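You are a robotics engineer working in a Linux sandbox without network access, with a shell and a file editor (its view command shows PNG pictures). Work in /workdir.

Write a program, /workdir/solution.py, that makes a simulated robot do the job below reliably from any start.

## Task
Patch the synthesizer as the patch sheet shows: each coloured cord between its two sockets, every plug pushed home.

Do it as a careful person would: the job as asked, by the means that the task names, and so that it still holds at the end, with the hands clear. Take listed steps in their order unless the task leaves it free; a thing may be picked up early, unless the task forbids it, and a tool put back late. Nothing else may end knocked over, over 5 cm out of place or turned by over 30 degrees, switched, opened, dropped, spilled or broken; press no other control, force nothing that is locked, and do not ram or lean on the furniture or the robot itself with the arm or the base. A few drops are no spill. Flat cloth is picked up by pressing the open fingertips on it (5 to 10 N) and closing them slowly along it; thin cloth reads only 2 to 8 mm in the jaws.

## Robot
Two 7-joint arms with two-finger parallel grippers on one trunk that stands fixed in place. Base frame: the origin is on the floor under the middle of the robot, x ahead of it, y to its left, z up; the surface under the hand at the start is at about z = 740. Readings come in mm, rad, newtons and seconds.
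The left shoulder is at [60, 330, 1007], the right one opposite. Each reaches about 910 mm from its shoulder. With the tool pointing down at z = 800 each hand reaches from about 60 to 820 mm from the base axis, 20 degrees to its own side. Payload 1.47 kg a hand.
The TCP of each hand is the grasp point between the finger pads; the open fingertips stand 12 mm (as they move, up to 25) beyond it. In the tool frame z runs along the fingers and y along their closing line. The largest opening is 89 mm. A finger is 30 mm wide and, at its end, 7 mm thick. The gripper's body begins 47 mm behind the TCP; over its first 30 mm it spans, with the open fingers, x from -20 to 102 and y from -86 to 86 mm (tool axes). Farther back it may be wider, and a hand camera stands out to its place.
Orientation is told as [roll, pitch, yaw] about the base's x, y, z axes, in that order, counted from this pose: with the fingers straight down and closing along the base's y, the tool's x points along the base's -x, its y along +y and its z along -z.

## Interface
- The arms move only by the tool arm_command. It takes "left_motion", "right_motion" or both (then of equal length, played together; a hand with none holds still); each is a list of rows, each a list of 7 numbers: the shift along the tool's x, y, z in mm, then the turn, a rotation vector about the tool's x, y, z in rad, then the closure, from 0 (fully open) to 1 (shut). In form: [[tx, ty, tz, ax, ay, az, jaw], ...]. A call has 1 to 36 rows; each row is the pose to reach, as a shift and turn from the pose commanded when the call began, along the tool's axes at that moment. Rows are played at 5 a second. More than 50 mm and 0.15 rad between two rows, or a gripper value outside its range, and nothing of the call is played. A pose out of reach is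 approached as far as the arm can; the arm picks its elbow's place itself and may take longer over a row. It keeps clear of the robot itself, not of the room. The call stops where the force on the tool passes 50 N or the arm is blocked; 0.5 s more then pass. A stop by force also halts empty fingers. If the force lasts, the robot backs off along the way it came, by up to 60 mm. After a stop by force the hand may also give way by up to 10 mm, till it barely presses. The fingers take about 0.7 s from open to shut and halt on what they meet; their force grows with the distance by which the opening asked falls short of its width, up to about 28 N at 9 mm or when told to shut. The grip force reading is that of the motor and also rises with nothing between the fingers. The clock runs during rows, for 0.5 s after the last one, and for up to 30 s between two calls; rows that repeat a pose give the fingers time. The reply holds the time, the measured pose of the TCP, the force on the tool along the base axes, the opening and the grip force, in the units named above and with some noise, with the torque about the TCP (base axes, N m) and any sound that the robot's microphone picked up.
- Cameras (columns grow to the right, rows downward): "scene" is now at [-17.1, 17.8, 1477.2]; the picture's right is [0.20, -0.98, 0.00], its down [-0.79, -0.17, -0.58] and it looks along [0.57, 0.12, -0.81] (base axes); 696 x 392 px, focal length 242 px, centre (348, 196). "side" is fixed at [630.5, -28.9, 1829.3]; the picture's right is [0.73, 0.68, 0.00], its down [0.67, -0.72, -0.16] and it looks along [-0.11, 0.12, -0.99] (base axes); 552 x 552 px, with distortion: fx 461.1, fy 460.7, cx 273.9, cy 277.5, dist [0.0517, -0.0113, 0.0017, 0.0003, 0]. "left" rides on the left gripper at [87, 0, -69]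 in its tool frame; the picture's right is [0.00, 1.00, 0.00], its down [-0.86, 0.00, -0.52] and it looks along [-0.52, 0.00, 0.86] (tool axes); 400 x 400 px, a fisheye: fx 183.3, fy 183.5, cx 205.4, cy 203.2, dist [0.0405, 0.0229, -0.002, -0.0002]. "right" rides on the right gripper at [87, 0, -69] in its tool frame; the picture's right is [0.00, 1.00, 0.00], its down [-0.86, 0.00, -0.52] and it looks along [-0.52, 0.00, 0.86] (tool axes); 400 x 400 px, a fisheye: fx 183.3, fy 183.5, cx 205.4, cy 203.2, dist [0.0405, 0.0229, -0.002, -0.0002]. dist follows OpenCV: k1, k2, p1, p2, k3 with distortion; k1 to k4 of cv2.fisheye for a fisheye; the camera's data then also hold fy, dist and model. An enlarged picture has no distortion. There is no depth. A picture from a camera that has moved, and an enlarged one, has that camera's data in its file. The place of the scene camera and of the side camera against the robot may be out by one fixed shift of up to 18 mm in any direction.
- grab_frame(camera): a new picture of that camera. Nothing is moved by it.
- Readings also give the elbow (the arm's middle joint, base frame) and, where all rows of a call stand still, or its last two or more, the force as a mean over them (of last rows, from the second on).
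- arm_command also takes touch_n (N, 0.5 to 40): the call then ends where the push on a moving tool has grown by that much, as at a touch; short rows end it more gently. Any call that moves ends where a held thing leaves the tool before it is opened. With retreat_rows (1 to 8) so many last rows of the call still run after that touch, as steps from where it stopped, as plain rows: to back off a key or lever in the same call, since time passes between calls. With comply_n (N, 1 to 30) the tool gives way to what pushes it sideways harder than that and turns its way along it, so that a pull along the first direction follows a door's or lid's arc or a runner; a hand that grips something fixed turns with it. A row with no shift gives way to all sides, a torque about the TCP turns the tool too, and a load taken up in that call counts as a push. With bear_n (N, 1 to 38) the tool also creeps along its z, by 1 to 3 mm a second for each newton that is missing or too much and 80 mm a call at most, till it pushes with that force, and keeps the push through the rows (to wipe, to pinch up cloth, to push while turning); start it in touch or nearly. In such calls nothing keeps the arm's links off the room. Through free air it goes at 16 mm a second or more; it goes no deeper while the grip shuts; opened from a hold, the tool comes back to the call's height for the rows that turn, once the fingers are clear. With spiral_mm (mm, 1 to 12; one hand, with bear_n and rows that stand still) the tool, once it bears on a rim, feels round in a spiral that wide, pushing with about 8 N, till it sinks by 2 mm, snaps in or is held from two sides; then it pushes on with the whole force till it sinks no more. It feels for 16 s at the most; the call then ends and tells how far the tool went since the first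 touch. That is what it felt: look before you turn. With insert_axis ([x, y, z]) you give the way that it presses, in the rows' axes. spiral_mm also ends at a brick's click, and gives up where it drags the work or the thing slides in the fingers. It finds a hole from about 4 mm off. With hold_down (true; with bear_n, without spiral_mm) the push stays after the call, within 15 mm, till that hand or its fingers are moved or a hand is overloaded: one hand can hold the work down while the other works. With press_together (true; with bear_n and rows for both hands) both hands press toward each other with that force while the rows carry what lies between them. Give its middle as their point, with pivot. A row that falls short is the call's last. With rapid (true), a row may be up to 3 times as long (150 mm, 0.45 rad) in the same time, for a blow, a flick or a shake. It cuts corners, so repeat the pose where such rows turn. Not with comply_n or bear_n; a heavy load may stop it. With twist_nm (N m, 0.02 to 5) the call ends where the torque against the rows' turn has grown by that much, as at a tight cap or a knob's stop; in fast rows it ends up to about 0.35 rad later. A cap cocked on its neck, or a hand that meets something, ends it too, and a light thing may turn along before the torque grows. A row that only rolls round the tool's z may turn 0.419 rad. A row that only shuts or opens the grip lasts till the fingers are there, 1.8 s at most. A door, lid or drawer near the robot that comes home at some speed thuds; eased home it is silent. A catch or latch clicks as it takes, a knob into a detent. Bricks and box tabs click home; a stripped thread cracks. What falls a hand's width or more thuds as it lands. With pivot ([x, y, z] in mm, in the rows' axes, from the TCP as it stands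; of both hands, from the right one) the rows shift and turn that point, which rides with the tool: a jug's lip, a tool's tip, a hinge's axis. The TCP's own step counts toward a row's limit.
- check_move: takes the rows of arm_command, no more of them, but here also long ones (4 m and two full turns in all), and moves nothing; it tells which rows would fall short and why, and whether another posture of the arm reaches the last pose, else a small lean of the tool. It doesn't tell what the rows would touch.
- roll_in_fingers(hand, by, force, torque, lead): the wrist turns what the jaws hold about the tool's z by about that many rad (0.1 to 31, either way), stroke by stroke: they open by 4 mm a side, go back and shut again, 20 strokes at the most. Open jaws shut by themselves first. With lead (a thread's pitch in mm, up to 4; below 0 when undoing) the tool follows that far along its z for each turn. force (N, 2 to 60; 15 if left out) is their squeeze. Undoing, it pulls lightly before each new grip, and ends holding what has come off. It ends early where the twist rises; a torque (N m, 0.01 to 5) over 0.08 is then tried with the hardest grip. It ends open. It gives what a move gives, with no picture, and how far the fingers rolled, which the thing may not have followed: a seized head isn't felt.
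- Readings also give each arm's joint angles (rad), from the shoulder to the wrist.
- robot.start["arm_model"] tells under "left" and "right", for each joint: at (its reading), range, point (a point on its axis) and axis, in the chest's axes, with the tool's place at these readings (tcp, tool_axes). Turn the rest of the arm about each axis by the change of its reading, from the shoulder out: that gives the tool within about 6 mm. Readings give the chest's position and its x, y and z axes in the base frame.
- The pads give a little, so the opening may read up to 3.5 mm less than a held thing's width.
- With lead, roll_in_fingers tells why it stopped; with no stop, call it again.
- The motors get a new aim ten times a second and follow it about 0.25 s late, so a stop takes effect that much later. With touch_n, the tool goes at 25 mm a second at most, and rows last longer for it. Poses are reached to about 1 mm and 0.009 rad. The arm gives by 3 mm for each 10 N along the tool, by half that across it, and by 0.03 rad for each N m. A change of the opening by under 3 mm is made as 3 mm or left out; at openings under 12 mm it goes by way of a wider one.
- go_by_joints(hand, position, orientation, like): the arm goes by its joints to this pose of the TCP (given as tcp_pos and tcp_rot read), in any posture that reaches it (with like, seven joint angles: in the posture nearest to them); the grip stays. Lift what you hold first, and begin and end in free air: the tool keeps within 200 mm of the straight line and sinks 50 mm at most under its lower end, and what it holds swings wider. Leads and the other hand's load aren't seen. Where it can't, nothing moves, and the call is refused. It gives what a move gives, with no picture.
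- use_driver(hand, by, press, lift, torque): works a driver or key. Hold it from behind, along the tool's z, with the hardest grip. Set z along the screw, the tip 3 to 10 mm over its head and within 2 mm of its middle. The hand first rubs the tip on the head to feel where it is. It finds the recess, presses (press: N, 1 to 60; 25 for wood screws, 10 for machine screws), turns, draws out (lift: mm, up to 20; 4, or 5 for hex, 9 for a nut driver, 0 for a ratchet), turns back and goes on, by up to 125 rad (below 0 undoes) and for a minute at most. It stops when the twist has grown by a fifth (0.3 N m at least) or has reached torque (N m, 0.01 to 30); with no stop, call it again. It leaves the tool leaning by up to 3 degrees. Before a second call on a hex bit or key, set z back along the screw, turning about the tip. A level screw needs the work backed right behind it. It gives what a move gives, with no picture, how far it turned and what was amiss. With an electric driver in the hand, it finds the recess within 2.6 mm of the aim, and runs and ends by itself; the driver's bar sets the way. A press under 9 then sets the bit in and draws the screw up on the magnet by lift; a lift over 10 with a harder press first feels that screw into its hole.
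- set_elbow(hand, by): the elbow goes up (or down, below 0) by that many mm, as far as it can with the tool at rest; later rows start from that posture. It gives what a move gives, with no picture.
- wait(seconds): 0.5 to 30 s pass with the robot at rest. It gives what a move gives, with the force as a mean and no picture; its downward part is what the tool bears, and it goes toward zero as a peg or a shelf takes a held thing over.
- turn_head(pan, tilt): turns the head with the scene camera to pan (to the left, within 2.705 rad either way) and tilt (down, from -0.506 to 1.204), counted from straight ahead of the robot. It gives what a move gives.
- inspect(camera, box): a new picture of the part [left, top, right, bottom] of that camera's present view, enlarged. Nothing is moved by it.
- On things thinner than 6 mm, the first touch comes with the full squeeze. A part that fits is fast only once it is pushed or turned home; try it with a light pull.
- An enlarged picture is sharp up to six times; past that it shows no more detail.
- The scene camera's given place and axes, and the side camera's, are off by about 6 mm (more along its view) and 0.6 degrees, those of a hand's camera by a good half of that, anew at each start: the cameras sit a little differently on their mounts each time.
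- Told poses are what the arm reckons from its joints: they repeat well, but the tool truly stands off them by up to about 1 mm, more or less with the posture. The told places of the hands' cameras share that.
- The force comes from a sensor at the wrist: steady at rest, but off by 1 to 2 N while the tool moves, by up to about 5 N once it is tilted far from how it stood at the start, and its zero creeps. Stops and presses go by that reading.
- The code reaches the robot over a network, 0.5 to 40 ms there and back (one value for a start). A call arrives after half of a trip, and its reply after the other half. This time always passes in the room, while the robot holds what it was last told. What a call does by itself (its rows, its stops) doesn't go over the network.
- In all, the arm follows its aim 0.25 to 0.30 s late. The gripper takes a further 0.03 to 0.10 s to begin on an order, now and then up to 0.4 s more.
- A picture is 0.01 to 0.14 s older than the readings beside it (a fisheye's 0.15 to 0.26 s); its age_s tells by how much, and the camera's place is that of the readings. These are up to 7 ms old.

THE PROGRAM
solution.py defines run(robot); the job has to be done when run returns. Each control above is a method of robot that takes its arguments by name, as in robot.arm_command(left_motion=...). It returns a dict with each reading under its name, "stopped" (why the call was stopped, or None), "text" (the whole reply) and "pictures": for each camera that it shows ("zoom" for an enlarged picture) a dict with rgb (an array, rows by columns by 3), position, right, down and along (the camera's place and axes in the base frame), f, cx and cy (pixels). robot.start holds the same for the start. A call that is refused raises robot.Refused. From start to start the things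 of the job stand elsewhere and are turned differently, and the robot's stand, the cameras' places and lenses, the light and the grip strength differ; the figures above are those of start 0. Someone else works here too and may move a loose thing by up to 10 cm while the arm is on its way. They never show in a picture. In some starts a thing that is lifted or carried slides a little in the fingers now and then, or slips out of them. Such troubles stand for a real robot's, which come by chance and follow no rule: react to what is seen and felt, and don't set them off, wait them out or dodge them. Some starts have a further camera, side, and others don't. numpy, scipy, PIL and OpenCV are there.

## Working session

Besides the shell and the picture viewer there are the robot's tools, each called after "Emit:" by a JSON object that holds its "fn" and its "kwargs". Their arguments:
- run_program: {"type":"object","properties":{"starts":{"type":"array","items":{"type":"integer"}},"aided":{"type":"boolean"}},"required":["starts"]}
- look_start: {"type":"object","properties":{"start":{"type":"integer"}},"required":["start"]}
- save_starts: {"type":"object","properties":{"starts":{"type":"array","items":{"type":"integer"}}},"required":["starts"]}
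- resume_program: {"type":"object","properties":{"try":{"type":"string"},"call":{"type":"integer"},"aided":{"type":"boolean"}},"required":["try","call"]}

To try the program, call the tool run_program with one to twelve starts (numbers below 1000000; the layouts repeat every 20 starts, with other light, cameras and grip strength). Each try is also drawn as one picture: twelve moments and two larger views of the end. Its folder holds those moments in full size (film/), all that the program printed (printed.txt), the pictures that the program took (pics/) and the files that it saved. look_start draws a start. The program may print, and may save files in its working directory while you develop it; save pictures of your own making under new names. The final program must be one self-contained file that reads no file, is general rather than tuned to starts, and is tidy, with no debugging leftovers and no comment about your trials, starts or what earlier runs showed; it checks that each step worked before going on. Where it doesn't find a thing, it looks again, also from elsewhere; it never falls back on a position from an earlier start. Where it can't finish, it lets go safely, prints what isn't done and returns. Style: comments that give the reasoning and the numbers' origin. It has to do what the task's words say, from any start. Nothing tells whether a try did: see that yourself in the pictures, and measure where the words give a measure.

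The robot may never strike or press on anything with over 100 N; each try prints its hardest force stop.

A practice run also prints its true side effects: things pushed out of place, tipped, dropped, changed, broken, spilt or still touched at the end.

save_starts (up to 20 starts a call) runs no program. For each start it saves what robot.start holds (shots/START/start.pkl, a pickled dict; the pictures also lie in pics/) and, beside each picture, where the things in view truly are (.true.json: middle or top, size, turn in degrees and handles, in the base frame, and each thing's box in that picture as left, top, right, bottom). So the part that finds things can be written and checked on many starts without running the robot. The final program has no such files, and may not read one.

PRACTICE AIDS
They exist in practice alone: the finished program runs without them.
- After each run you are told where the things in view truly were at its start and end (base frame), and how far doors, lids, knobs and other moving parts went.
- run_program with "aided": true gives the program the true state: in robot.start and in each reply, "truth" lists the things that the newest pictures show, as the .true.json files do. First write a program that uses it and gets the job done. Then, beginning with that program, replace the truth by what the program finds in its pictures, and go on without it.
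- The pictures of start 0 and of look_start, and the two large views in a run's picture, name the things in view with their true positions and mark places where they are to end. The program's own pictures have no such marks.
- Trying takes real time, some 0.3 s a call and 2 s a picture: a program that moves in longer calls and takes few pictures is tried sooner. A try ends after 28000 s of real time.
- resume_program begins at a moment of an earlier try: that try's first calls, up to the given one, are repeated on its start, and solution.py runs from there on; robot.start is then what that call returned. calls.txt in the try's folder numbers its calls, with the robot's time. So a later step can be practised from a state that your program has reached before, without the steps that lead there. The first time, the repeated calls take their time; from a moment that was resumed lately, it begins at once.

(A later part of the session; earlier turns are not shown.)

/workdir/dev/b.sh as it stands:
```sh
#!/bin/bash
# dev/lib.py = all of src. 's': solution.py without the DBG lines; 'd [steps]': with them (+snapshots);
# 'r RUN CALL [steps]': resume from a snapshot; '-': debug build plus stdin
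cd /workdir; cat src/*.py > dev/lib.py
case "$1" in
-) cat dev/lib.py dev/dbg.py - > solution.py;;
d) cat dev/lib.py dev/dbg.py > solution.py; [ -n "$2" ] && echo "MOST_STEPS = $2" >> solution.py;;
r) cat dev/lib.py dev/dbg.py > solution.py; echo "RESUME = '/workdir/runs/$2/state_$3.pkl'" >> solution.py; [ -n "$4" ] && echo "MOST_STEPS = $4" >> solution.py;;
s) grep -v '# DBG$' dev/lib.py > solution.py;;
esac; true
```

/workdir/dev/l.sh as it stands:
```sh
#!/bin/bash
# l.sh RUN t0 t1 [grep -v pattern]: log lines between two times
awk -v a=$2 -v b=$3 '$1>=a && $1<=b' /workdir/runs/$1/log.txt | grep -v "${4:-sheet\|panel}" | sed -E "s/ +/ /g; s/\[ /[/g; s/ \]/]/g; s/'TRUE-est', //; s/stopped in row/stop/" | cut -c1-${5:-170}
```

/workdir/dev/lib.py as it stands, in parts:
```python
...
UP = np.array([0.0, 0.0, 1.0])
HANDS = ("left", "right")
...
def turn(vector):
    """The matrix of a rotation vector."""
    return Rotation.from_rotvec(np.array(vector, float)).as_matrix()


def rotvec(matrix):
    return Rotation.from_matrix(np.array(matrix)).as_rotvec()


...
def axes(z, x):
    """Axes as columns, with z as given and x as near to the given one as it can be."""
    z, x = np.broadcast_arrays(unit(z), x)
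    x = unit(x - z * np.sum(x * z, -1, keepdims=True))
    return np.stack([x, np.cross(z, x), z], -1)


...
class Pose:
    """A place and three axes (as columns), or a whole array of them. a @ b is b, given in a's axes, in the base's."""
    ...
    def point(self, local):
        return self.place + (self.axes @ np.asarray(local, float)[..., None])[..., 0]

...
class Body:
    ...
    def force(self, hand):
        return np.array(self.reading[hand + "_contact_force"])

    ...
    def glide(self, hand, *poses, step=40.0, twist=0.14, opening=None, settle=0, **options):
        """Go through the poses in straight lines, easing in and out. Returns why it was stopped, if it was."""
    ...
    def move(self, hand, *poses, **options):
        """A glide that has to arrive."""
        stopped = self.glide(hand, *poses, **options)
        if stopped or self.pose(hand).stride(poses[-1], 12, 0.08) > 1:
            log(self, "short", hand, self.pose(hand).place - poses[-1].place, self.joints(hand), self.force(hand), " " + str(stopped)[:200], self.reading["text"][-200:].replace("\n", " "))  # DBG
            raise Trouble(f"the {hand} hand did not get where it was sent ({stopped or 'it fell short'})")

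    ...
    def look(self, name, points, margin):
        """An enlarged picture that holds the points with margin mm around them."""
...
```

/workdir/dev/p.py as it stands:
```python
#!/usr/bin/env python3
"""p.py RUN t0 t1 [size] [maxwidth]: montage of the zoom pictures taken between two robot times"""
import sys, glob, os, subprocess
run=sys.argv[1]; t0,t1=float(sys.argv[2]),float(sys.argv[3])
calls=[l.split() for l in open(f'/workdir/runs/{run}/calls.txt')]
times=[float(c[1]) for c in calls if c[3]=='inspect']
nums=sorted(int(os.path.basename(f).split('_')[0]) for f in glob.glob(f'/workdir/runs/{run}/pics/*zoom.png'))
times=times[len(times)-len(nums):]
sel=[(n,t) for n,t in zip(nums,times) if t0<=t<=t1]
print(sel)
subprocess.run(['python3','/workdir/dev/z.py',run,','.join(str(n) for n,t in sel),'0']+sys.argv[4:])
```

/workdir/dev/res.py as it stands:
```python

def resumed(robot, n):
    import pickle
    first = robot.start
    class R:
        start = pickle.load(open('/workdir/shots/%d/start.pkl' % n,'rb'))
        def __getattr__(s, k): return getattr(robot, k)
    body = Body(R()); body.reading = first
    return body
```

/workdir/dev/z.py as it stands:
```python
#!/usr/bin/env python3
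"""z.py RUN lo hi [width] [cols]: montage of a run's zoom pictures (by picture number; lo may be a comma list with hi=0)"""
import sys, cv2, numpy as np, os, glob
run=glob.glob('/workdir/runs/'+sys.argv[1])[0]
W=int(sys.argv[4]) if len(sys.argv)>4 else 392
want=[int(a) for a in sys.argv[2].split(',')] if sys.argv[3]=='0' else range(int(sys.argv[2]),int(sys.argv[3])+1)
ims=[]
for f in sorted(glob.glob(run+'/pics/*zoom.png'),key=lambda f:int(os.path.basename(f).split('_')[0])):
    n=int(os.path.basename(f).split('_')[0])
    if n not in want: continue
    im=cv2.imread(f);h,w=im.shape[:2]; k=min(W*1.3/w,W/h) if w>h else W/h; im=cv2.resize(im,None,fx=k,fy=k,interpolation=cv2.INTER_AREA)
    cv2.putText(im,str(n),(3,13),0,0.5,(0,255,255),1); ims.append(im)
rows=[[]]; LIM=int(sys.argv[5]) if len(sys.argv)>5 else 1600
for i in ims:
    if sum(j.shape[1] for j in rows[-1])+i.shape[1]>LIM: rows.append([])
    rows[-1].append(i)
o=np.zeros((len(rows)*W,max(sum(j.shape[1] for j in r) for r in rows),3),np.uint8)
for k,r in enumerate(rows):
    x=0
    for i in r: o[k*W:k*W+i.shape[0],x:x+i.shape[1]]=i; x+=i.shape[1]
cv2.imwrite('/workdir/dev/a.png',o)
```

View /workdir/dev/a.png

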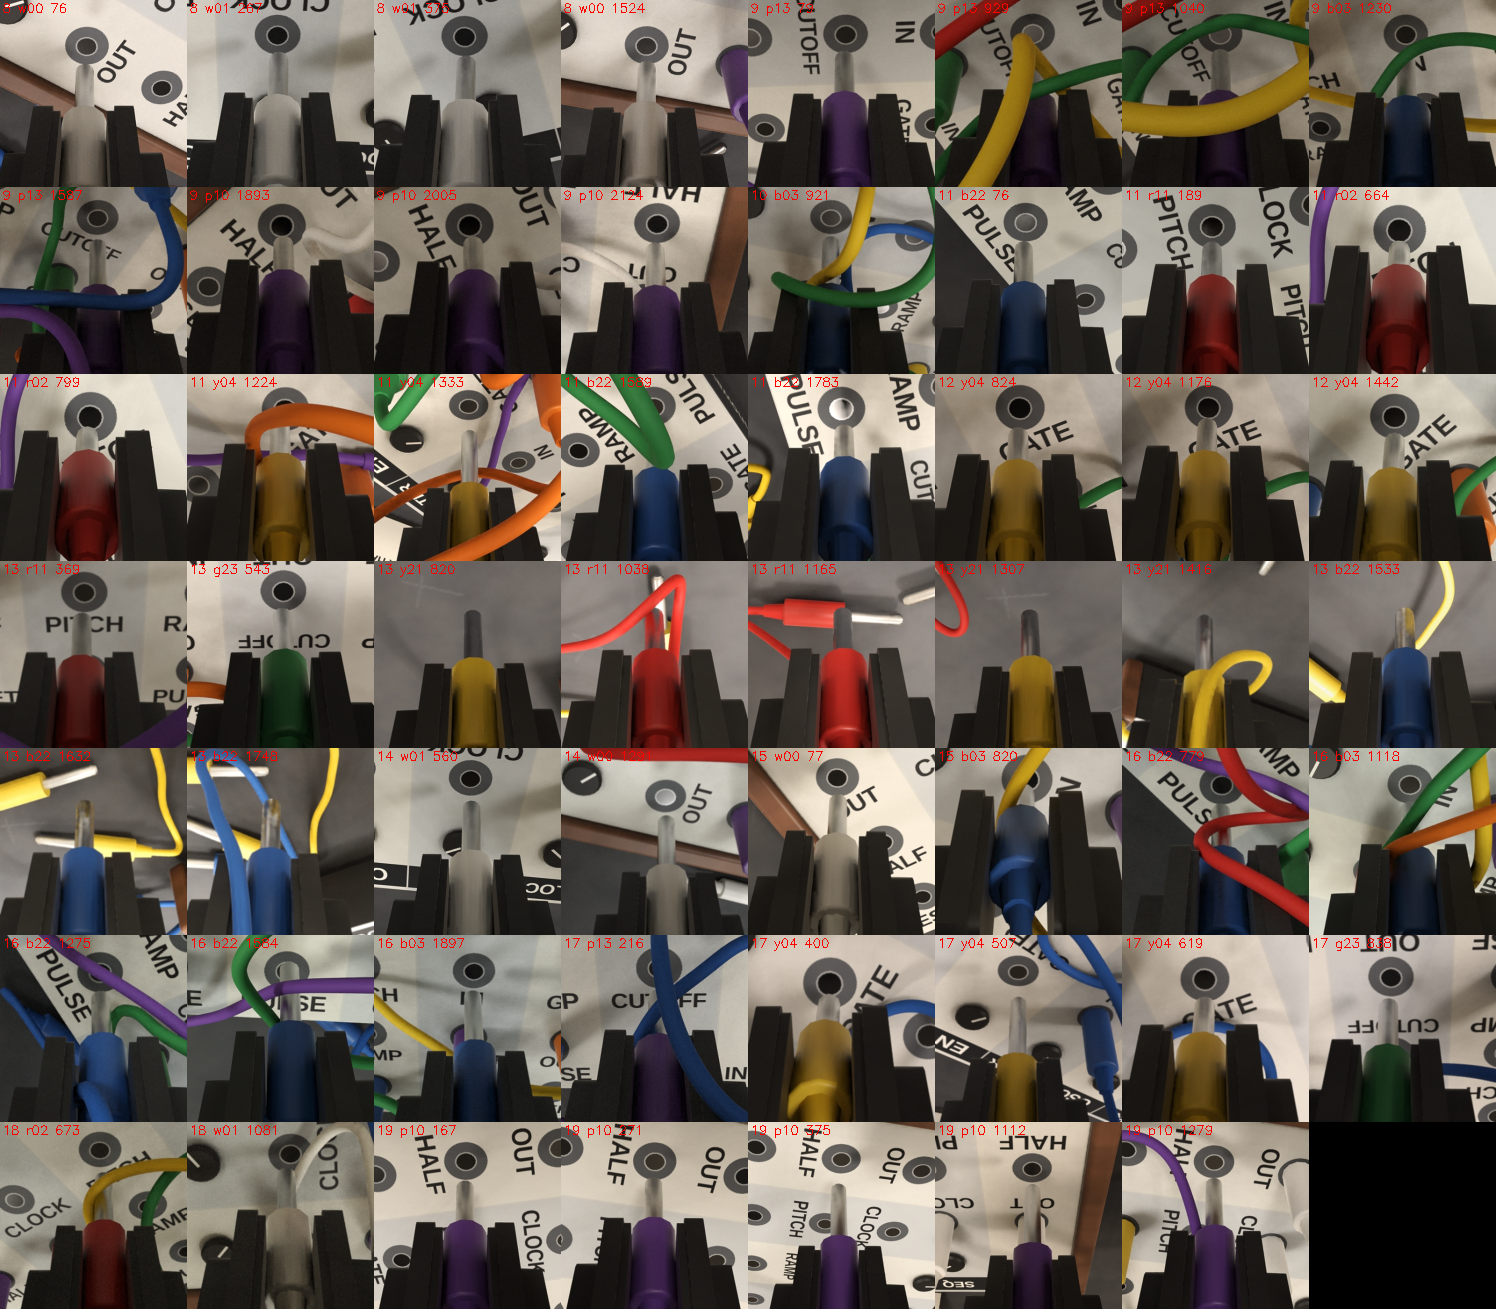

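```bash
cd /workdir && dev/l.sh 024_start8 60 215 "note" 140; echo; dev/l.sh 024_start9 70 128 "note" 140
```

```text
 73.5 hover 13.3 [0.3 -0.3 0.] [0.51 0.68 -0.05 1.31 0.04 1.15 -0.59]
 73.5 track left 0.32 0.0
 75.2 ring [0.15 0.45 0.]
 76.6 aligned [-0.1 0. 0.3] ([-0.5, -0.1, 0.5], 93.0, 1)
 79.1 feel 0 0 None 9.56 [-0.6 1.9 1.3]
 80.2 nudge 4.0 11.06 [-1.4 2. 3.9]
 81.4 nudge 4.0 12.36 [-1.1 1.5 7.2]
 82.5 nudge 4.0 17.56 [-0.5 1.2 5.4]
 83.6 nudge 4.0 18.46 [-1.9 1.3 9.6]
 84.7 nudge 4.0 19.06 [-2.4 1.8 14.2]
 85.9 nudge 3.9 19.85 [-2.4 1.5 17.]
 87.0 nudge 2.5 20.35 [-2.2 1.9 19.5]
 88.1 nudge 1.25 20.15 [-2.6 1.3 21.]
 89.2 nudge 0.5 20.24 [-0.2 0.2 19.9]
 90.3 nudge 1.05 20.24 [-0.8 0.6 21.4]
 91.5 nudge 0.3 20.24 [-0.9 0.9 21.3]
 92.8 nudge -8.52 20.23 [8.3 -4.6 8.]
 93.9 nudge -3.2 20.24 [2.8 -1.3 7.4]
 100.3 shove 7.8 20.75 [0.3 -0.8 0.5]
 101.4 nudge 4.0 20.75 [-1.4 0.3 5.3]
 102.5 nudge 4.0 20.95 [-2.8 1.3 10.2]
 103.7 nudge 4.0 20.94 [-5.2 2.4 16.5]
 104.8 nudge 4.0 20.92 [-2.9 1.9 18.9]
 106.1 nudge -7.56 20.72 [2.4 -0.8 8.5]
 107.3 nudge -3.4 20.73 [2.9 -1.5 5.1]
 112.6 nudge -4 25.96 [5. -1. -6.1]
 113.7 nudge -4 25.06 [3.5 -1.2 -8.6]
 114.8 nudge -4 18.56 [-1.4 2.3 -6.3]
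 116.0 nudge -4 7.56 [-0.2 0.7 2.]
 117.1 nudge -4 6.26 [0.3 -0.2 -0.6]
 118.2 nudge -4 2.36 [0.3 -0.1 -0.8]
 119.3 nudge -4 -1.24 [0.2 0. -0.7]
 120.5 nudge -4 -5.44 [0.1 0. -0.7]
 122.0 TROUBLE the white plug did not go home
 137.4 ---- call 97
 137.4 track scene 0.88 0.0
 137.4 standing 
 137.4 scan w(429,114,53|1.00) w(412,-64,-115|1.00) o(588,-422,157|0.88) r(702,225,176|0.87) y(718,-438,167|0.87) r(700,185,176|0.87) b(582,
 137.4 PLAN white (0, 0) right c11.8 f-1
 149.5 examine [428.95 113.93 749.83] [0.6 0.79 0.08] 0.97 moved [-0.41 0.39 2.83] ([0.0, -0.9, -2.8], 143.0, 90)
 149.5 plan (0, 0) c10.9 [-0.12 -0.16 -0.98] [500. 75. 1020.] -30.0 3.59 -0.15 -60.0 30.0 tw 0.0
 154.4 down stop 7 [0.72 1.32 1.22] [-0.3 -0.1 0.4]
 155.5 pinch 6.5 [0. 0.1 -0.1]
 162.4 offered 6.5 [-2.7 1.7 1.4] [0.18 0.33 0.15 2.1 1.78 1.32 0.15]
 167.2 offer seen [-0.61 -1.26 0.09] [-0.04 -0.08 1.] 0.98 ([-0.2, 0.3, -1.0], 63.0, 33)
 170.3 grip 13.6 [0.1 -0.4 -0.1] [-3. 1.4 1.5]
 181.6 hover 13.6 [0.7 0.3 -0.1] [0.49 0.84 0.03 1.03 -0.1 1.4 -0.52]
 181.6 track left 0.31 0.0
 183.6 ring [-0.32 0.29 0.05]
 184.9 aligned [0.8 0.2 -0.2] ([0.2, 0.1, -0.3], 29.0, 2)
 187.5 feel 0 0 None 9.66 [0.7 1.6 1.3]
 188.6 nudge 4.0 12.36 [-0.8 1.3 3.1]
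 189.7 nudge 4.0 16.46 [-0.7 1.4 3.5]
 190.8 nudge 4.0 16.67 [-0.6 0.8 6.9]
 192.0 nudge 4.0 18.97 [-1.4 1.2 9.6]
 193.1 nudge 4.0 22.67 [-0.5 -0.1 9.6]
 194.2 nudge 4.0 25.78 [0.2 -0.2 9.8]
 195.3 nudge 4.0 29.48 [-0.3 0.3 11.2]
 196.5 nudge -4.48 29.48 [3.1 -1.5 4.3]
 197.6 nudge -1.72 29.47 [1.1 0.1 4.4]
 197.6 in 29.47 [1.9 0.3 4.2] ([0.2, 0.5, 0.0], 29.0, 1)
 203.2 ---- call 140
 203.2 track scene 0.83 2.0
 203.2 standing w00:1.00/6.3/0.21
 203.2 scan w(521,146,-139|0.99) w(576,172,156|0.51)
 203.2 PLAN white (0, 1) left c10.0 f1

 76.4 hover 13.7 [0. -0.1 0.1] [0.31 0.62 0.09 1.42 -0.06 1.11 -0.99]
 76.4 track right 0.41 0.0
 78.5 ring [-0.34 0.01 0.]
 79.9 aligned [0.1 -0.2 0.] None
 82.5 feel 0 0 None 10.37 [0.2 -1. 0.]
 83.7 nudge 4.0 11.87 [-1.5 -1.3 4.2]
 84.9 nudge 4.0 12.87 [-1.1 -0.6 7.4]
 86.1 nudge 4.0 17.97 [-0.8 -0.4 5.5]
 87.3 nudge 4.0 19.07 [-2.6 -1.2 9.9]
 88.4 nudge 4.0 19.87 [-3.3 -1.8 14.1]
 89.6 nudge 3.95 20.57 [-3.6 -1.7 17.9]
 90.8 nudge 2.05 20.96 [-2.9 -1.6 19.8]
 92.0 nudge 1.1 21.15 [-1.9 -0.6 20.8]
 93.2 nudge 0.6 21.15 [0.1 0. 20.]
 94.4 nudge 1.0 21.15 [-0.4 -0.2 21.4]
 95.8 nudge -8.56 21.25 [4.2 2.1 9.9]
 97.0 nudge -3.96 21.25 [4.8 1.8 5.2]
 103.8 shove 7.9 20.47 [4.2 0.3 0.]
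 104.9 nudge 4.0 20.47 [-1.3 -0.9 6.2]
 106.1 nudge 4.0 20.56 [-1.4 -1. 10.8]
 107.3 nudge 4.0 20.66 [-2.8 -1.7 15.8]
 108.5 nudge 4.0 20.64 [-3.8 -1.5 20.8]
 109.9 nudge -8.32 20.44 [4. 1. 9.]
 111.1 nudge -3.6 20.36 [2.9 1. 4.6]
 116.7 nudge -4 24.36 [5.1 0.7 -4.3]
 117.9 nudge -4 18.87 [-0.4 -1.7 -5.8]
 119.0 nudge -4 10.27 [-2.8 -1.7 -0.7]
 121.0 nudge -4 7.45 [2.4 1.8 0.9]
 123.0 nudge -4 4.06 [-0.2 -0.2 -0.3]
 124.2 nudge -4 0.26 [-0.3 -0.1 -0.2]
 125.4 nudge -4 -3.54 [-0.4 -0.2 -0.4]
 127.0 TROUBLE the purple plug did not go home
```

```bash
cd /workdir && for a in "8 76.6" "9 79.9" "11 76" "15 77"; do set -- $a; grep aligned runs/024_start$1/log.txt | head -1; awk -v t=$2 '$2>t-1.5 && $2<t+1.5' runs/024_start$1/calls.txt | cut -c1-60; done
(cat dev/res.py; cat <<'E'
def run(robot):
    body = resumed(robot, 0)
    hand = min(HANDS, key=lambda h: body.pose(h).place[2])
    body.opening[hand] = 0.0
    P0 = body.pose(hand)
    zero = body.force(hand); M0 = np.array(body.reading[hand + "_moment"])
    F = lambda: body.force(hand) - zero
    depth = lambda: P0.place[2] - body.pose(hand).place[2] - 7
    tilt = lambda: rotvec(body.pose(hand).axes @ P0.axes.T)
    def M():  # about the middle of the engaged pin
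        r = (65 - depth() / 2) / 1000 * UP
        return np.array(body.reading[hand + "_moment"]) - M0 + np.cross(r, F())
    def nudge(down, mode):
        pose = body.pose(hand); rot = np.zeros(3)
        if mode == "B": rot = -tilt() * [1, 1, 0]
        if mode == "C" and depth() > 10: rot = np.clip(0.05 * M() * [1, 1, 0], -0.015, 0.015)
        pivot = pose.place - (65 - max(depth(), 0) / 2) * UP
        R = turn(rot)
        goal = Pose(pivot + R @ (pose.place - pivot), R @ pose.axes) + (0.35 * F() * [1, 1, 0] - down * UP)
        body.glide(hand, goal, step=5, settle=2)
        if down >= 0: out.append("%.1f F%s M%s t%s%s" % (depth(), F().round(0).astype(int).tolist(), (100 * M()[:2]).round(0).astype(int).tolist(), (1000 * tilt()[:2]).round(0).astype(int).tolist(), " SNAP" * ("snap" in body.reading["text"])))
    for mode in "ABC":
        out = []
        body.move(hand, P0, step=6, settle=2)
        body.glide(hand, P0 + -17 * UP, step=2, touch_n=3)
        for i in range(10):
            nudge(np.clip(0.5 * (23 - F()[2]), 0, 4), mode)
            if "snap" in body.reading["text"] or depth() > 24: break
        print(mode, " | ".join(out).replace(", ", ","))
        for i in range(20):
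            if depth() < -2: break
            nudge(-4, "B")
E
) | dev/b.sh -
```

```text
  76.6 aligned [-0.1  0.   0.3] ('TRUE-est', [-0.5, -0.1, 0.5], 93.0, 1)
50 75.2 s arm_command
51 75.2 s inspect
52 76.6 s arm_command
  79.9 aligned [ 0.1 -0.2  0. ] None
50 78.5 s arm_command
51 78.5 s inspect
52 79.9 s arm_command
  76.8 aligned [ 0.1 -0.4 -0.3] ('TRUE-est', [-0.7, 0.2, -0.3], 67.0, 1)
50 75.4 s arm_command
51 75.4 s inspect
52 76.8 s arm_command
  77.9 aligned [ 0.   0.1 -0.1] ('TRUE-est', [0.6, -0.0, 1.6], 135.0, 0)
50 76.5 s arm_command
51 76.5 s inspect
52 77.9 s arm_command
```

Emit:
{"fn": "resume_program", "kwargs": {"try": "024_start8", "call": 52}}

```text
start 8: the program ran to its end; ended at 158 s after 69 calls; force stops 0; side effects: pat white lead a is still touched; pat white lead is still touched; picture: runs/025_start8/film.png
truly, at the start (base frame, mm): white patch cord middle [617.0, -249.0, 743.0]; white patch plug middle [523.0, -293.0, 747.0], turned -53.0 degrees; white patch plug middle [546.0, -325.0, 747.0], turned -54.0 degrees; red patch cord middle [804.0, 197.0, 743.0]; red patch plug middle [703.0, 224.0, 747.0], turned -93.0 degrees; red patch plug middle [701.0, 184.0, 747.0], turned -94.0 degrees; yellow patch cord middle [810.0, -484.0, 743.0]; yellow patch plug middle [716.0, -438.0, 747.0], turned -105.0 degrees; yellow patch plug middle [706.0, -476.0, 747.0], turned -105.0 degrees; blue patch cord middle [681.0, 92.0, 743.0]; blue patch plug middle [602.0, 161.0, 747.0], turned -120.0 degrees; blue patch plug middle [582.0, 127.0, 747.0], turned -120.0 degrees; green patch cord middle [616.0, 400.0, 743.0]; green patch plug middle [512.0, 411.0, 747.0], turned -84.0 degrees; green patch plug middle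 [516.0, 371.0, 747.0], turned -84.0 degrees; orange patch cord middle [692.0, -417.0, 743.0]
truly, at the end (base frame, mm): white patch cord middle [565.0, 74.0, 821.0]; white patch plug middle [635.0, 33.0, 831.0], turned 95.0 degrees; white patch plug middle [540.0, 198.0, 747.0], turned -167.0 degrees; red patch cord middle [804.0, 197.0, 743.0]; red patch plug middle [703.0, 224.0, 747.0], turned -93.0 degrees; red patch plug middle [701.0, 184.0, 747.0], turned -94.0 degrees; yellow patch cord middle [810.0, -484.0, 743.0]; yellow patch plug middle [716.0, -438.0, 747.0], turned -105.0 degrees; yellow patch plug middle [706.0, -476.0, 747.0], turned -105.0 degrees; blue patch cord middle [681.0, 92.0, 743.0]; blue patch plug middle [602.0, 161.0, 747.0], turned -120.0 degrees; blue patch plug middle [582.0, 127.0, 747.0], turned -120.0 degrees; green patch cord middle [616.0, 400.0, 743.0]; green patch plug middle [512.0, 411.0, 747.0], turned -84.0 degrees; green patch plug middle [516.0, 371.0, 747.0], turned -84.0 degrees; orange patch cord middle [692.0, -417.0, 743.0]
A 11.1 F[-1,1,4] M[1,3] t[-4,2] | 12.5 F[-2,1,7] M[5,5] t[-3,-2] | 17.5 F[0,0,5] M[-2,3] t[-6,-4] | 18.4 F[-2,1,10] M[2,8] t[-5,-1] | 19.2 F[-3,1,14] M[6,6] t[-5,-5] | 19.8 F[-3,2,18] M[-3,4] t[-6,-8] | 20.1 F[-2,2,19] M[-4,9] t[-10,-11] | 20.6 F[-1,0,20] M[4,8] t[-12,-17] | 20.7 F[-2,1,22] M[1,8] t[-12,-17] | 20.7 F[0,0,21] M[5,13] t[-13,-20]
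B 6.2 F[2,-1,0] M[-2,4] t[-5,-1] | 10.5 F[1,0,0] M[-4,5] t[4,3] | 12.0 F[-1,1,4] M[-4,6] t[-2,3] | 12.6 F[-2,1,8] M[-3,4] t[-3,1] | 18.1 F[0,0,5] M[-2,2] t[3,-4] | 18.6 F[-2,1,9] M[-4,7] t[0,0] | 19.1 F[-3,2,14] M[2,4] t[-1,-3] | 20.1 F[-2,1,17] M[1,8] t[-5,-6] | 20.6 F[-3,1,20] M[5,10] t[-2,-1] | 20.8 F[-1,0,21] M[5,6] t[-5,-6]
C 5.5 F[3,-1,0] M[2,9] t[-3,1] | 10.4 F[2,-1,0] M[5,9] t[0,4] | 11.5 F[0,1,4] M[0,11] t[1,6] | 12.5 F[-2,2,8] M[-1,6] t[2,15] | 17.6 F[-1,0,6] M[1,5] t[-2,10] | 17.9 F[-3,2,11] M[-12,-9] t[3,13] | 19.2 F[-2,1,13] M[-2,0] t[-4,6] | 20.0 F[-3,2,18] M[0,-1] t[-8,4] | 20.6 F[-2,1,20] M[3,6] t[-10,0] | 20.8 F[-3,2,21] M[-3,-3] t[-7,2]
```

Emit:
{"fn": "resume_program", "kwargs": {"try": "024_start11", "call": 52}}

```text
start 11: the program ran to its end; ended at 160 s after 68 calls; force stops 0; side effects: pat blue lead b is still touched; pat blue lead is still touched; picture: runs/026_start11/film.png
truly, at the start (base frame, mm): white patch cord middle [739.0, -193.0, 743.0]; white patch plug middle [635.0, -191.0, 747.0], turned -80.0 degrees; white patch plug middle [641.0, -230.0, 747.0], turned -80.0 degrees; red patch cord middle [852.0, 341.0, 743.0]; red patch plug middle [748.0, 332.0, 747.0], turned -73.0 degrees; red patch plug middle [759.0, 294.0, 747.0], turned -73.0 degrees; yellow patch cord middle [606.0, -407.0, 743.0]; yellow patch plug middle [517.0, -352.0, 747.0], turned -111.0 degrees; yellow patch plug middle [503.0, -390.0, 747.0], turned -111.0 degrees; blue patch cord middle [690.0, 244.0, 743.0]; blue patch plug middle [594.0, 286.0, 747.0], turned -103.0 degrees; blue patch plug middle [585.0, 247.0, 747.0], turned -103.0 degrees; green patch cord middle [599.0, 416.0, 743.0]; green patch plug middle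 [503.0, 375.0, 747.0], turned -56.0 degrees; green patch plug middle [525.0, 343.0, 747.0], turned -56.0 degrees; orange patch cord middle [712.0, -328.0, 743.0]
truly, at the end (base frame, mm): white patch cord middle [739.0, -193.0, 743.0]; white patch plug middle [635.0, -191.0, 747.0], turned -80.0 degrees; white patch plug middle [641.0, -230.0, 747.0], turned -80.0 degrees; red patch cord middle [852.0, 341.0, 743.0]; red patch plug middle [748.0, 332.0, 747.0], turned -73.0 degrees; red patch plug middle [759.0, 294.0, 747.0], turned -73.0 degrees; yellow patch cord middle [606.0, -407.0, 743.0]; yellow patch plug middle [517.0, -352.0, 747.0], turned -111.0 degrees; yellow patch plug middle [503.0, -390.0, 747.0], turned -111.0 degrees; blue patch cord middle [533.0, 40.0, 822.0]; blue patch plug middle [437.0, -49.0, 747.0], turned -51.0 degrees; blue patch plug middle [617.0, 50.0, 829.0], turned 68.0 degrees; green patch cord middle [599.0, 416.0, 743.0]; green patch plug middle [503.0, 375.0, 747.0], turned -56.0 degrees; green patch plug middle [525.0, 343.0, 747.0], turned -56.0 degrees; orange patch cord middle [712.0, -328.0, 743.0]
A 11.1 F[-1,-1,4] M[0,-4] t[-1,-1] | 12.0 F[-1,-2,8] M[-1,3] t[-2,-3] | 17.7 F[0,0,6] M[-2,2] t[2,-4] | 18.2 F[-2,-2,10] M[-3,2] t[1,-3] | 18.9 F[-2,-1,14] M[-4,-1] t[4,-7] | 19.5 F[-3,-2,18] M[-2,0] t[6,-8] | 20.0 F[-1,-1,19] M[-7,1] t[9,-15] | 20.1 F[-2,-2,22] M[-3,3] t[9,-15] | 20.1 F[0,0,21] M[-2,2] t[13,-20] | 20.2 F[-1,0,22] M[-3,2] t[13,-20]
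B 10.9 F[-1,0,5] M[-2,0] t[9,6] | 12.1 F[-2,-1,8] M[-4,-1] t[-7,-4] | 17.6 F[0,-1,5] M[1,-1] t[5,-3] | 18.0 F[-1,-1,9] M[4,-5] t[2,-2] | 18.3 F[-4,-3,14] M[9,-11] t[1,-3] | 19.4 F[-3,-2,18] M[3,-5] t[3,-5] | 19.6 F[-2,-2,20] M[2,-9] t[6,-5] | 19.6 F[-3,-2,22] M[6,-17] t[2,1] | 19.8 F[-1,0,20] M[2,1] t[-2,-3] | 20.1 F[-2,-1,23] M[3,-5] t[-3,-4]
C 11.1 F[-1,-1,4] M[1,7] t[-2,1] | 12.2 F[-3,-2,8] M[-2,3] t[-5,1] | 17.9 F[1,0,5] M[-1,4] t[1,-6] | 18.3 F[-2,-1,9] M[-1,2] t[2,1] | 18.9 F[-2,-2,13] M[-1,5] t[3,-1] | 19.5 F[-4,-2,18] M[-4,0] t[5,-3] | 19.9 F[-2,-2,20] M[1,-2] t[5,-3] | 20.0 F[0,-1,20] M[0,4] t[10,-5] | 25.5 F[1,1,16] M[-2,7] t[8,-4]
```

```bash
cd /workdir && dev/l.sh 024_start13 590 790 "note\|nudge" 170; python3 dev/p.py 024_start13 680 775 250 1500
```

```text
 609.8 ---- call 388
 609.8 track scene 0.65 0.0
 609.8 standing p13:1.00/0.6/0.86R p10:1.00/0.6/0.85R o15:1.00/-0.3/0.61 o14:1.00/0.2/0.98 g05:1.00/0.7/0.84
 609.8 scan g(440,-238,165|0.81)
 609.8 PLAN green (2, 3) left c15.7 f1
 619.8 examine [436.43 -236.98 748.02] [-0.97 0.24 -0.1] 0.85 moved [-3.64 1.03 1.02] ([0.6, -1.0, -1.0], 76.0, 82)
 619.8 plan (2, 3) c14.9 [0. -0. -1.] [377.02 -66.15 860.] 160.0 0.45 0.15 80.0 60.0 tw -14.75
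 628.3 down None [0.03 -0.36 -1.2] [0.2 1.5 3.7]
 629.3 pinch 6.5 [-0.5 -0.2 3.]
 632.5 offered 6.5 [-0.6 -0.2 0.1] [-0.86 1.36 1.16 2.62 -0.55 -0.16 -0.65]
 637.6 offer seen [-0.97 -2. -7.24] [0.04 0.08 1.] 0.99 ([-0.5, -0.9, -0.9], 16.0, 37)
 640.7 grip 13.5 [-1.5 -0.3 1.7] [0.2 1.3 0.2]
 652.3 hover 13.5 [-0.5 0.4 0.] [0.55 0.08 0.05 2.14 0.13 0.83 -0.89]
 652.3 track right 0.18 2.9
 655.0 ring [-0.2 -0.16 -0.03]
 656.4 aligned [-0.7 0.3 0.3] ([0.2, 0.0, 0.0], -70.0, 0)
 659.0 feel 0 0 None 9.33 [-0.6 0.7 2.6]
 680.2 shove 7.5 20.4 [2.2 0.8 1.6]
 688.7 in 30.58 [1.3 1.4 3.5] ([0.1, 0.2, 0.0], -70.0, 1)
 693.4 ---- call 441
 693.4 track scene 0.03 102.76
 693.4 standing p13:0.00/3.8/0.00 p10:0.00/3.8/0.00 o15:0.00/3.8/0.00 o14:0.00/3.8/0.00 g05:0.00/3.8/0.00 g23:0.00/3.8/0.00
 693.4 scan b(484,263,136|1.00) b(458,233,137|0.98) r(273,-19,-65|0.97) r(286,157,95|0.95) w(378,-291,149|0.68) w(509,-340,-117|0.67)
 693.4 PLAN white (0, 0) right c9.6 f1
 710.1 TROUBLE the white plug is no longer where it lay
 715.1 ---- call 455
 715.1 track scene 0.03 101.25
 715.1 standing p13:0.00/3.8/0.00 p10:0.00/3.8/0.00 o15:0.00/3.8/0.00 o14:0.00/3.8/0.00 g05:0.00/3.8/0.00 g23:0.00/3.8/0.00
 715.1 scan b(484,263,135|0.99) b(458,233,137|0.98) r(286,157,95|0.97) r(273,-19,-65|0.95) y(480,-388,-164|0.87) y(493,-407,-160|0.72) w(534,-329,-107|0.63) w(488,-451,-5
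 715.1 PLAN red (1, 1) right c13.0 f1
 730.1 TROUBLE the red plug is no longer where it lay
 735.1 ---- call 469
 735.1 track scene 0.07 91.64
 735.1 standing p13:0.00/3.8/0.00 p10:0.00/3.8/0.00 o15:0.00/3.8/0.00 o14:0.00/3.8/0.00 g05:0.00/3.8/0.00 g23:0.00/3.8/0.00
 735.1 scan b(458,233,137|0.99) b(484,263,136|0.99) r(270,152,67|0.98) y(481,-409,-168|0.87) y(476,-389,-164|0.87) w(383,-258,6|0.75) w(237,-276,-174|0.71)
 735.1 PLAN white (0, 0) right c14.3 f-1
 752.9 examine [339.75 -232.55 763.83] [0.05 -0.99 -0.1] 0.4 moved [-42.94 25.38 16.83] ([192.2, -97.4, -16.8], -17.0, 90)
 752.9 TROUBLE the white plug is not seen clearly
 756.6 ---- call 483
 756.6 track scene 0.07 91.64
 756.6 standing p13:0.00/3.8/0.00 p10:0.00/3.8/0.00 o15:0.00/3.8/0.00 o14:0.00/3.8/0.00 g05:0.00/3.8/0.00 g23:0.00/3.8/0.00
 756.6 scan b(458,233,137|0.99) b(484,263,136|0.99) r(270,152,67|0.98) y(476,-389,-163|0.89) y(481,-409,-168|0.88) w(383,-258,6|0.75) w(237,-276,-174|0.71)
 756.6 PLAN yellow (2, 1) right c20.6 f1
 779.9 examine [479. -409.11 749.79] [-0.98 -0.2 0.06] 0.93 moved [-1.64 0.39 2.79] ([0.0, -0.9, -2.8], -78.0, 90)
 779.9 plan (2, 1) c20.0 [0. 0. -1.] [380. 220. 1020.] -120.0 2.69 -0.15 -20.0 30.0 tw 0.0
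 788.0 down stop 7 [-0.04 -0.68 -0.57] [-0.3 0.1 0.5]
 789.0 pinch 6.5 [-0.1 0.2 0.1]
[(490, 693.4), (491, 694.4), (492, 695.3), (494, 695.9), (495, 696.4), (496, 697.3), (499, 708.7), (501, 710.1), (502, 710.3), (505, 715.1), (506, 716.0), (507, 716.8), (508, 717.2), (509, 717.6), (510, 718.3), (513, 728.7), (515, 730.1), (516, 730.2), (520, 735.2), (521, 735.9), (522, 736.8), (523, 737.6), (524, 738.2), (525, 738.9), (528, 751.6), (530, 753.0), (531, 753.1), (534, 756.6), (535, 757.5), (536, 758.5), (537, 759.4), (538, 760.0), (539, 760.8)]
```

View /workdir/dev/a.png

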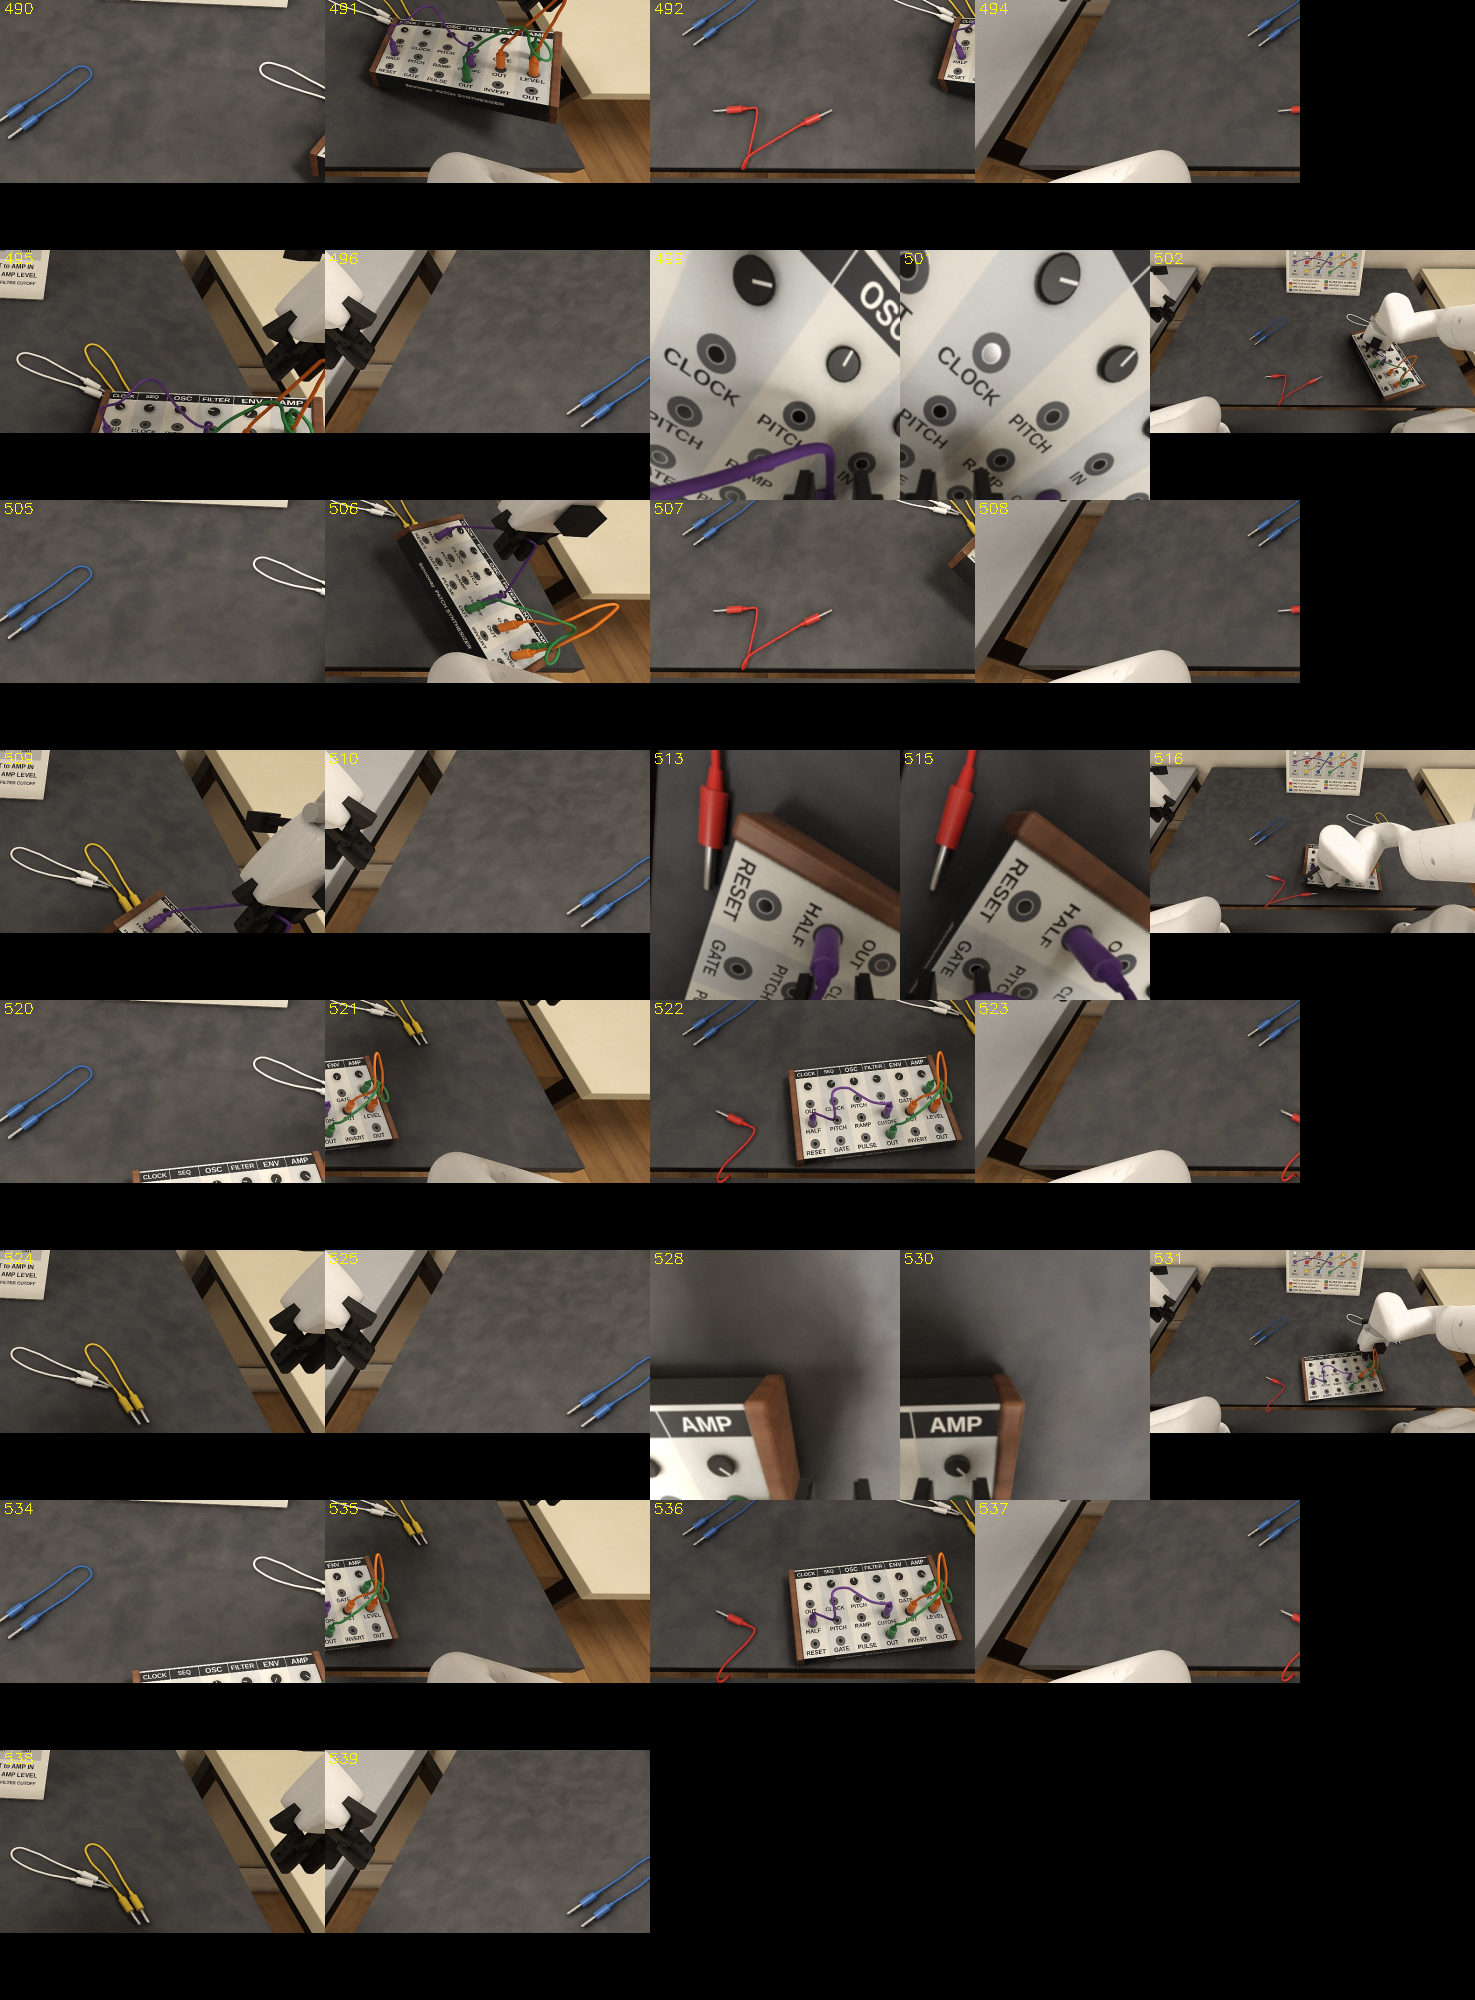

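```bash
cd /workdir && for s in {8..19}; do echo -n "$s: "; grep "track" runs/024_start$s/log.txt | awk '$5>3.5 {printf "%s/%s:%s(%s) ", $1,substr($3,1,1),$5,$4}' | cut -c1-260; echo; done; awk '$2>686 && $2<694' runs/024_start13/calls.txt | cut -c1-50; dev/l.sh 024_start12 1480 1560 "nudge\|standing" 200
```

```text
8: 
9: 389.0/r:4.96(0.29) 1889.3/r:6.93(0.2) 

10: 211.3/l:4.72(0.28) 620.2/l:4.94(0.15) 

11: 
12: 756.9/l:4.9(0.15) 1365.4/l:4.9(0.1) 1438.2/l:4.86(0.33) 1506.8/s:105.75(0.08) 1512.9/l:132.06(0.04) 1525.0/s:105.75(0.08) 1536.8/s:105.75(0.08) 1541.6/l:99.96(0.05) 1554.8/s:105.75(0.08) 1560.2/l:98.4(0.04) 1572.5/s:105.75(0.08) 1578.7/l:132.06(0.04) 1591.7/s:

13: 693.4/s:102.76(0.03) 715.1/s:101.25(0.03) 735.1/s:91.64(0.07) 756.6/s:91.64(0.07) 817.5/l:125.1(0.05) 856.1/s:91.92(0.09) 921.8/s:91.92(0.09) 980.9/s:91.92(0.09) 1034.1/l:134.35(0.06) 1074.0/s:91.92(0.09) 1099.0/s:91.92(0.1) 1161.2/l:113.97(0.05) 1201.4/s:91.9

14: 
15: 
16: 1182.1/s:4.97(0.53) 1224.8/s:30.73(0.52) 

17: 335.6/l:5.61(0.19) 

18: 77.2/r:5.2(0.29) 271.8/r:4.95(0.32) 298.2/s:3.98(0.74) 945.5/r:5.2(0.32) 1012.2/l:5.47(0.21) 

19: 58.7/s:10.37(0.89) 527.4/l:5.6(0.32) 588.8/r:5.6(0.38) 1383.0/s:55.34(0.73) 

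436 686.1 s arm_command
437 687.5 s arm_command
438 688.7 s arm_command
439 689.7 s arm_command
440 691.7 s arm_command
441 693.4 s go_by_joints
442 693.4 s inspect
1487.4 TROUBLE the yellow plug did not go home
1504.9 note left [5.1 -3.9 -13.1] []
1506.8 ---- call 964
1506.8 track scene 0.08 105.75
1506.8 scan 
1506.8 UNPLUG yellow
1512.9 track left 0.04 132.06
1520.0 regrip 0.0 [0.8 0.6 0.8]
1525.0 ---- call 977
1525.0 track scene 0.08 105.75
1525.0 scan y(485,295,56|0.83)
1525.0 PLAN yellow (0, 4) left c16.1 f1
1532.1 short left [2.77 -2.3 14.7] [0.02 0.01 -0.03 2.41 -0. 0.73 -2.17] [0.4 0.2 2.5] stop 5 (left hand): the force on the tool passed its limit at 50 N (the readings are from after the stop); the co
1532.1 TROUBLE the left hand did not get where it was sent (stop 5 (left hand): the force on the tool passed its limit at 50 N (the readings are from after the stop); the commanded pose is now the mea
1536.8 ---- call 984
1536.8 track scene 0.08 105.75
1536.8 UNPLUG yellow
1541.6 track left 0.05 99.96
1549.0 regrip 0.0 [0.8 0.8 0.8]
1554.8 ---- call 996
1554.8 track scene 0.08 105.75
1554.8 UNPLUG yellow
```

```bash
cd /workdir && (cat dev/res.py; cat <<'E'
def run(robot):
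    body = resumed(robot, 13)
    hand = "right"
    body.lenses["scene"] = robot.grab_frame(camera="scene")["pictures"]["scene"]
    body.opening[hand] = 26.0
    P0 = body.pose(hand)
    for h in (0, 30, 60, 90, 120, 150):
        s = body.glide(hand, P0 + h * UP, step=5, touch_n=4) if h else None
        print(h, s and s[:20], body.pose(hand).place, body.force(hand))
        body.look("scene", body.pose(hand).place + 20 * UP, 110)
        body.look(hand, body.pose(hand).point([0, 0, -10]), 100)
E
) | dev/b.sh -
```

```text
(no output)
```

Emit:
{"fn": "resume_program", "kwargs": {"try": "024_start13", "call": 439}}

```text
start 13: the program ran to its end; ended at 699 s after 18 calls; force stops 0; side effects: none; picture: runs/027_start13/film.png
truly, at the start (base frame, mm): white patch cord middle [610.0, -214.0, 743.0]; white patch plug middle [507.0, -194.0, 747.0], turned -90.0 degrees; white patch plug middle [507.0, -234.0, 747.0], turned -90.0 degrees; red patch cord middle [718.0, 232.0, 747.0]; red patch plug middle [632.0, 284.0, 747.0], turned 53.0 degrees; red patch plug middle [619.0, 246.0, 748.0], turned 87.0 degrees; yellow patch cord middle [575.0, -369.0, 743.0]; yellow patch plug middle [471.0, -371.0, 747.0], turned -78.0 degrees; yellow patch plug middle [479.0, -410.0, 747.0], turned -78.0 degrees; blue patch cord middle [551.0, 185.0, 743.0]; blue patch plug middle [483.0, 264.0, 747.0], turned -128.0 degrees; blue patch plug middle [458.0, 233.0, 747.0], turned -128.0 degrees; green patch cord middle [653.0, 517.0, 743.0]; green patch plug middle [549.0, 511.0, 747.0], turned -75.0 degrees; green patch plug middle [559.0, 473.0, 747.0], turned -75.0 degrees; orange patch cord middle [624.0, -314.0, 743.0]
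truly, at the end (base frame, mm): white patch cord middle [610.0, -214.0, 743.0]; white patch plug middle [507.0, -194.0, 747.0], turned -90.0 degrees; white patch plug middle [507.0, -234.0, 747.0], turned -90.0 degrees; red patch cord middle [225.0, 89.0, 751.0]; red patch plug middle [268.0, -17.0, 747.0], turned -156.0 degrees; red patch plug middle [286.0, 151.0, 747.0], turned -176.0 degrees; yellow patch cord middle [575.0, -369.0, 743.0]; yellow patch plug middle [471.0, -371.0, 747.0], turned -78.0 degrees; yellow patch plug middle [479.0, -410.0, 747.0], turned -78.0 degrees; blue patch cord middle [551.0, 185.0, 743.0]; blue patch plug middle [483.0, 264.0, 747.0], turned -128.0 degrees; blue patch plug middle [458.0, 233.0, 747.0], turned -128.0 degrees; green patch cord middle [485.0, -176.0, 806.0]; green patch plug middle [447.0, -217.0, 747.0], turned 74.0 degrees; green patch plug middle [536.0, -125.0, 795.0], turned 105.0 degrees; orange patch cord middle [470.0, -148.0, 818.0]
0 None [460.1 -39.1 830.9] [-1.1  0.   1.3]
30 None [460.3 -39.2 861.2] [-0.8  0.2  0.3]
60 None [460.2 -38.7 891.2] [-0.6  0.7  0.6]
90 None [459.7 -38.7 920.3] [-0.3  0.2  0.4]
120 None [460.4 -39.4 951.1] [-0.2  0.4  0.4]
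150 None [459.9 -39.6 981.7] [-0.2  0.2  0.4]
```

```bash
cd /workdir && python3 - <<'E'
import cv2,glob,numpy as np
g=lambda n:cv2.imread(glob.glob(f'runs/024_start13/pics/{n}_*zoom.png')[0])
a=g(506); b=g(509); c=g(495)
print(a.shape)
def cr(im,x0,y0,x1,y1):
    h,w=im.shape[:2]; return cv2.resize(im[int(y0*h):int(y1*h),int(x0*w):int(x1*w)],(480,440))
cv2.imwrite('dev/a.png',np.hstack([cr(a,.35,0,.95,.7),cr(b,.4,.2,1,1),cr(c,.3,.2,1,1)]))
E
```

```text
(392, 696, 3)
```

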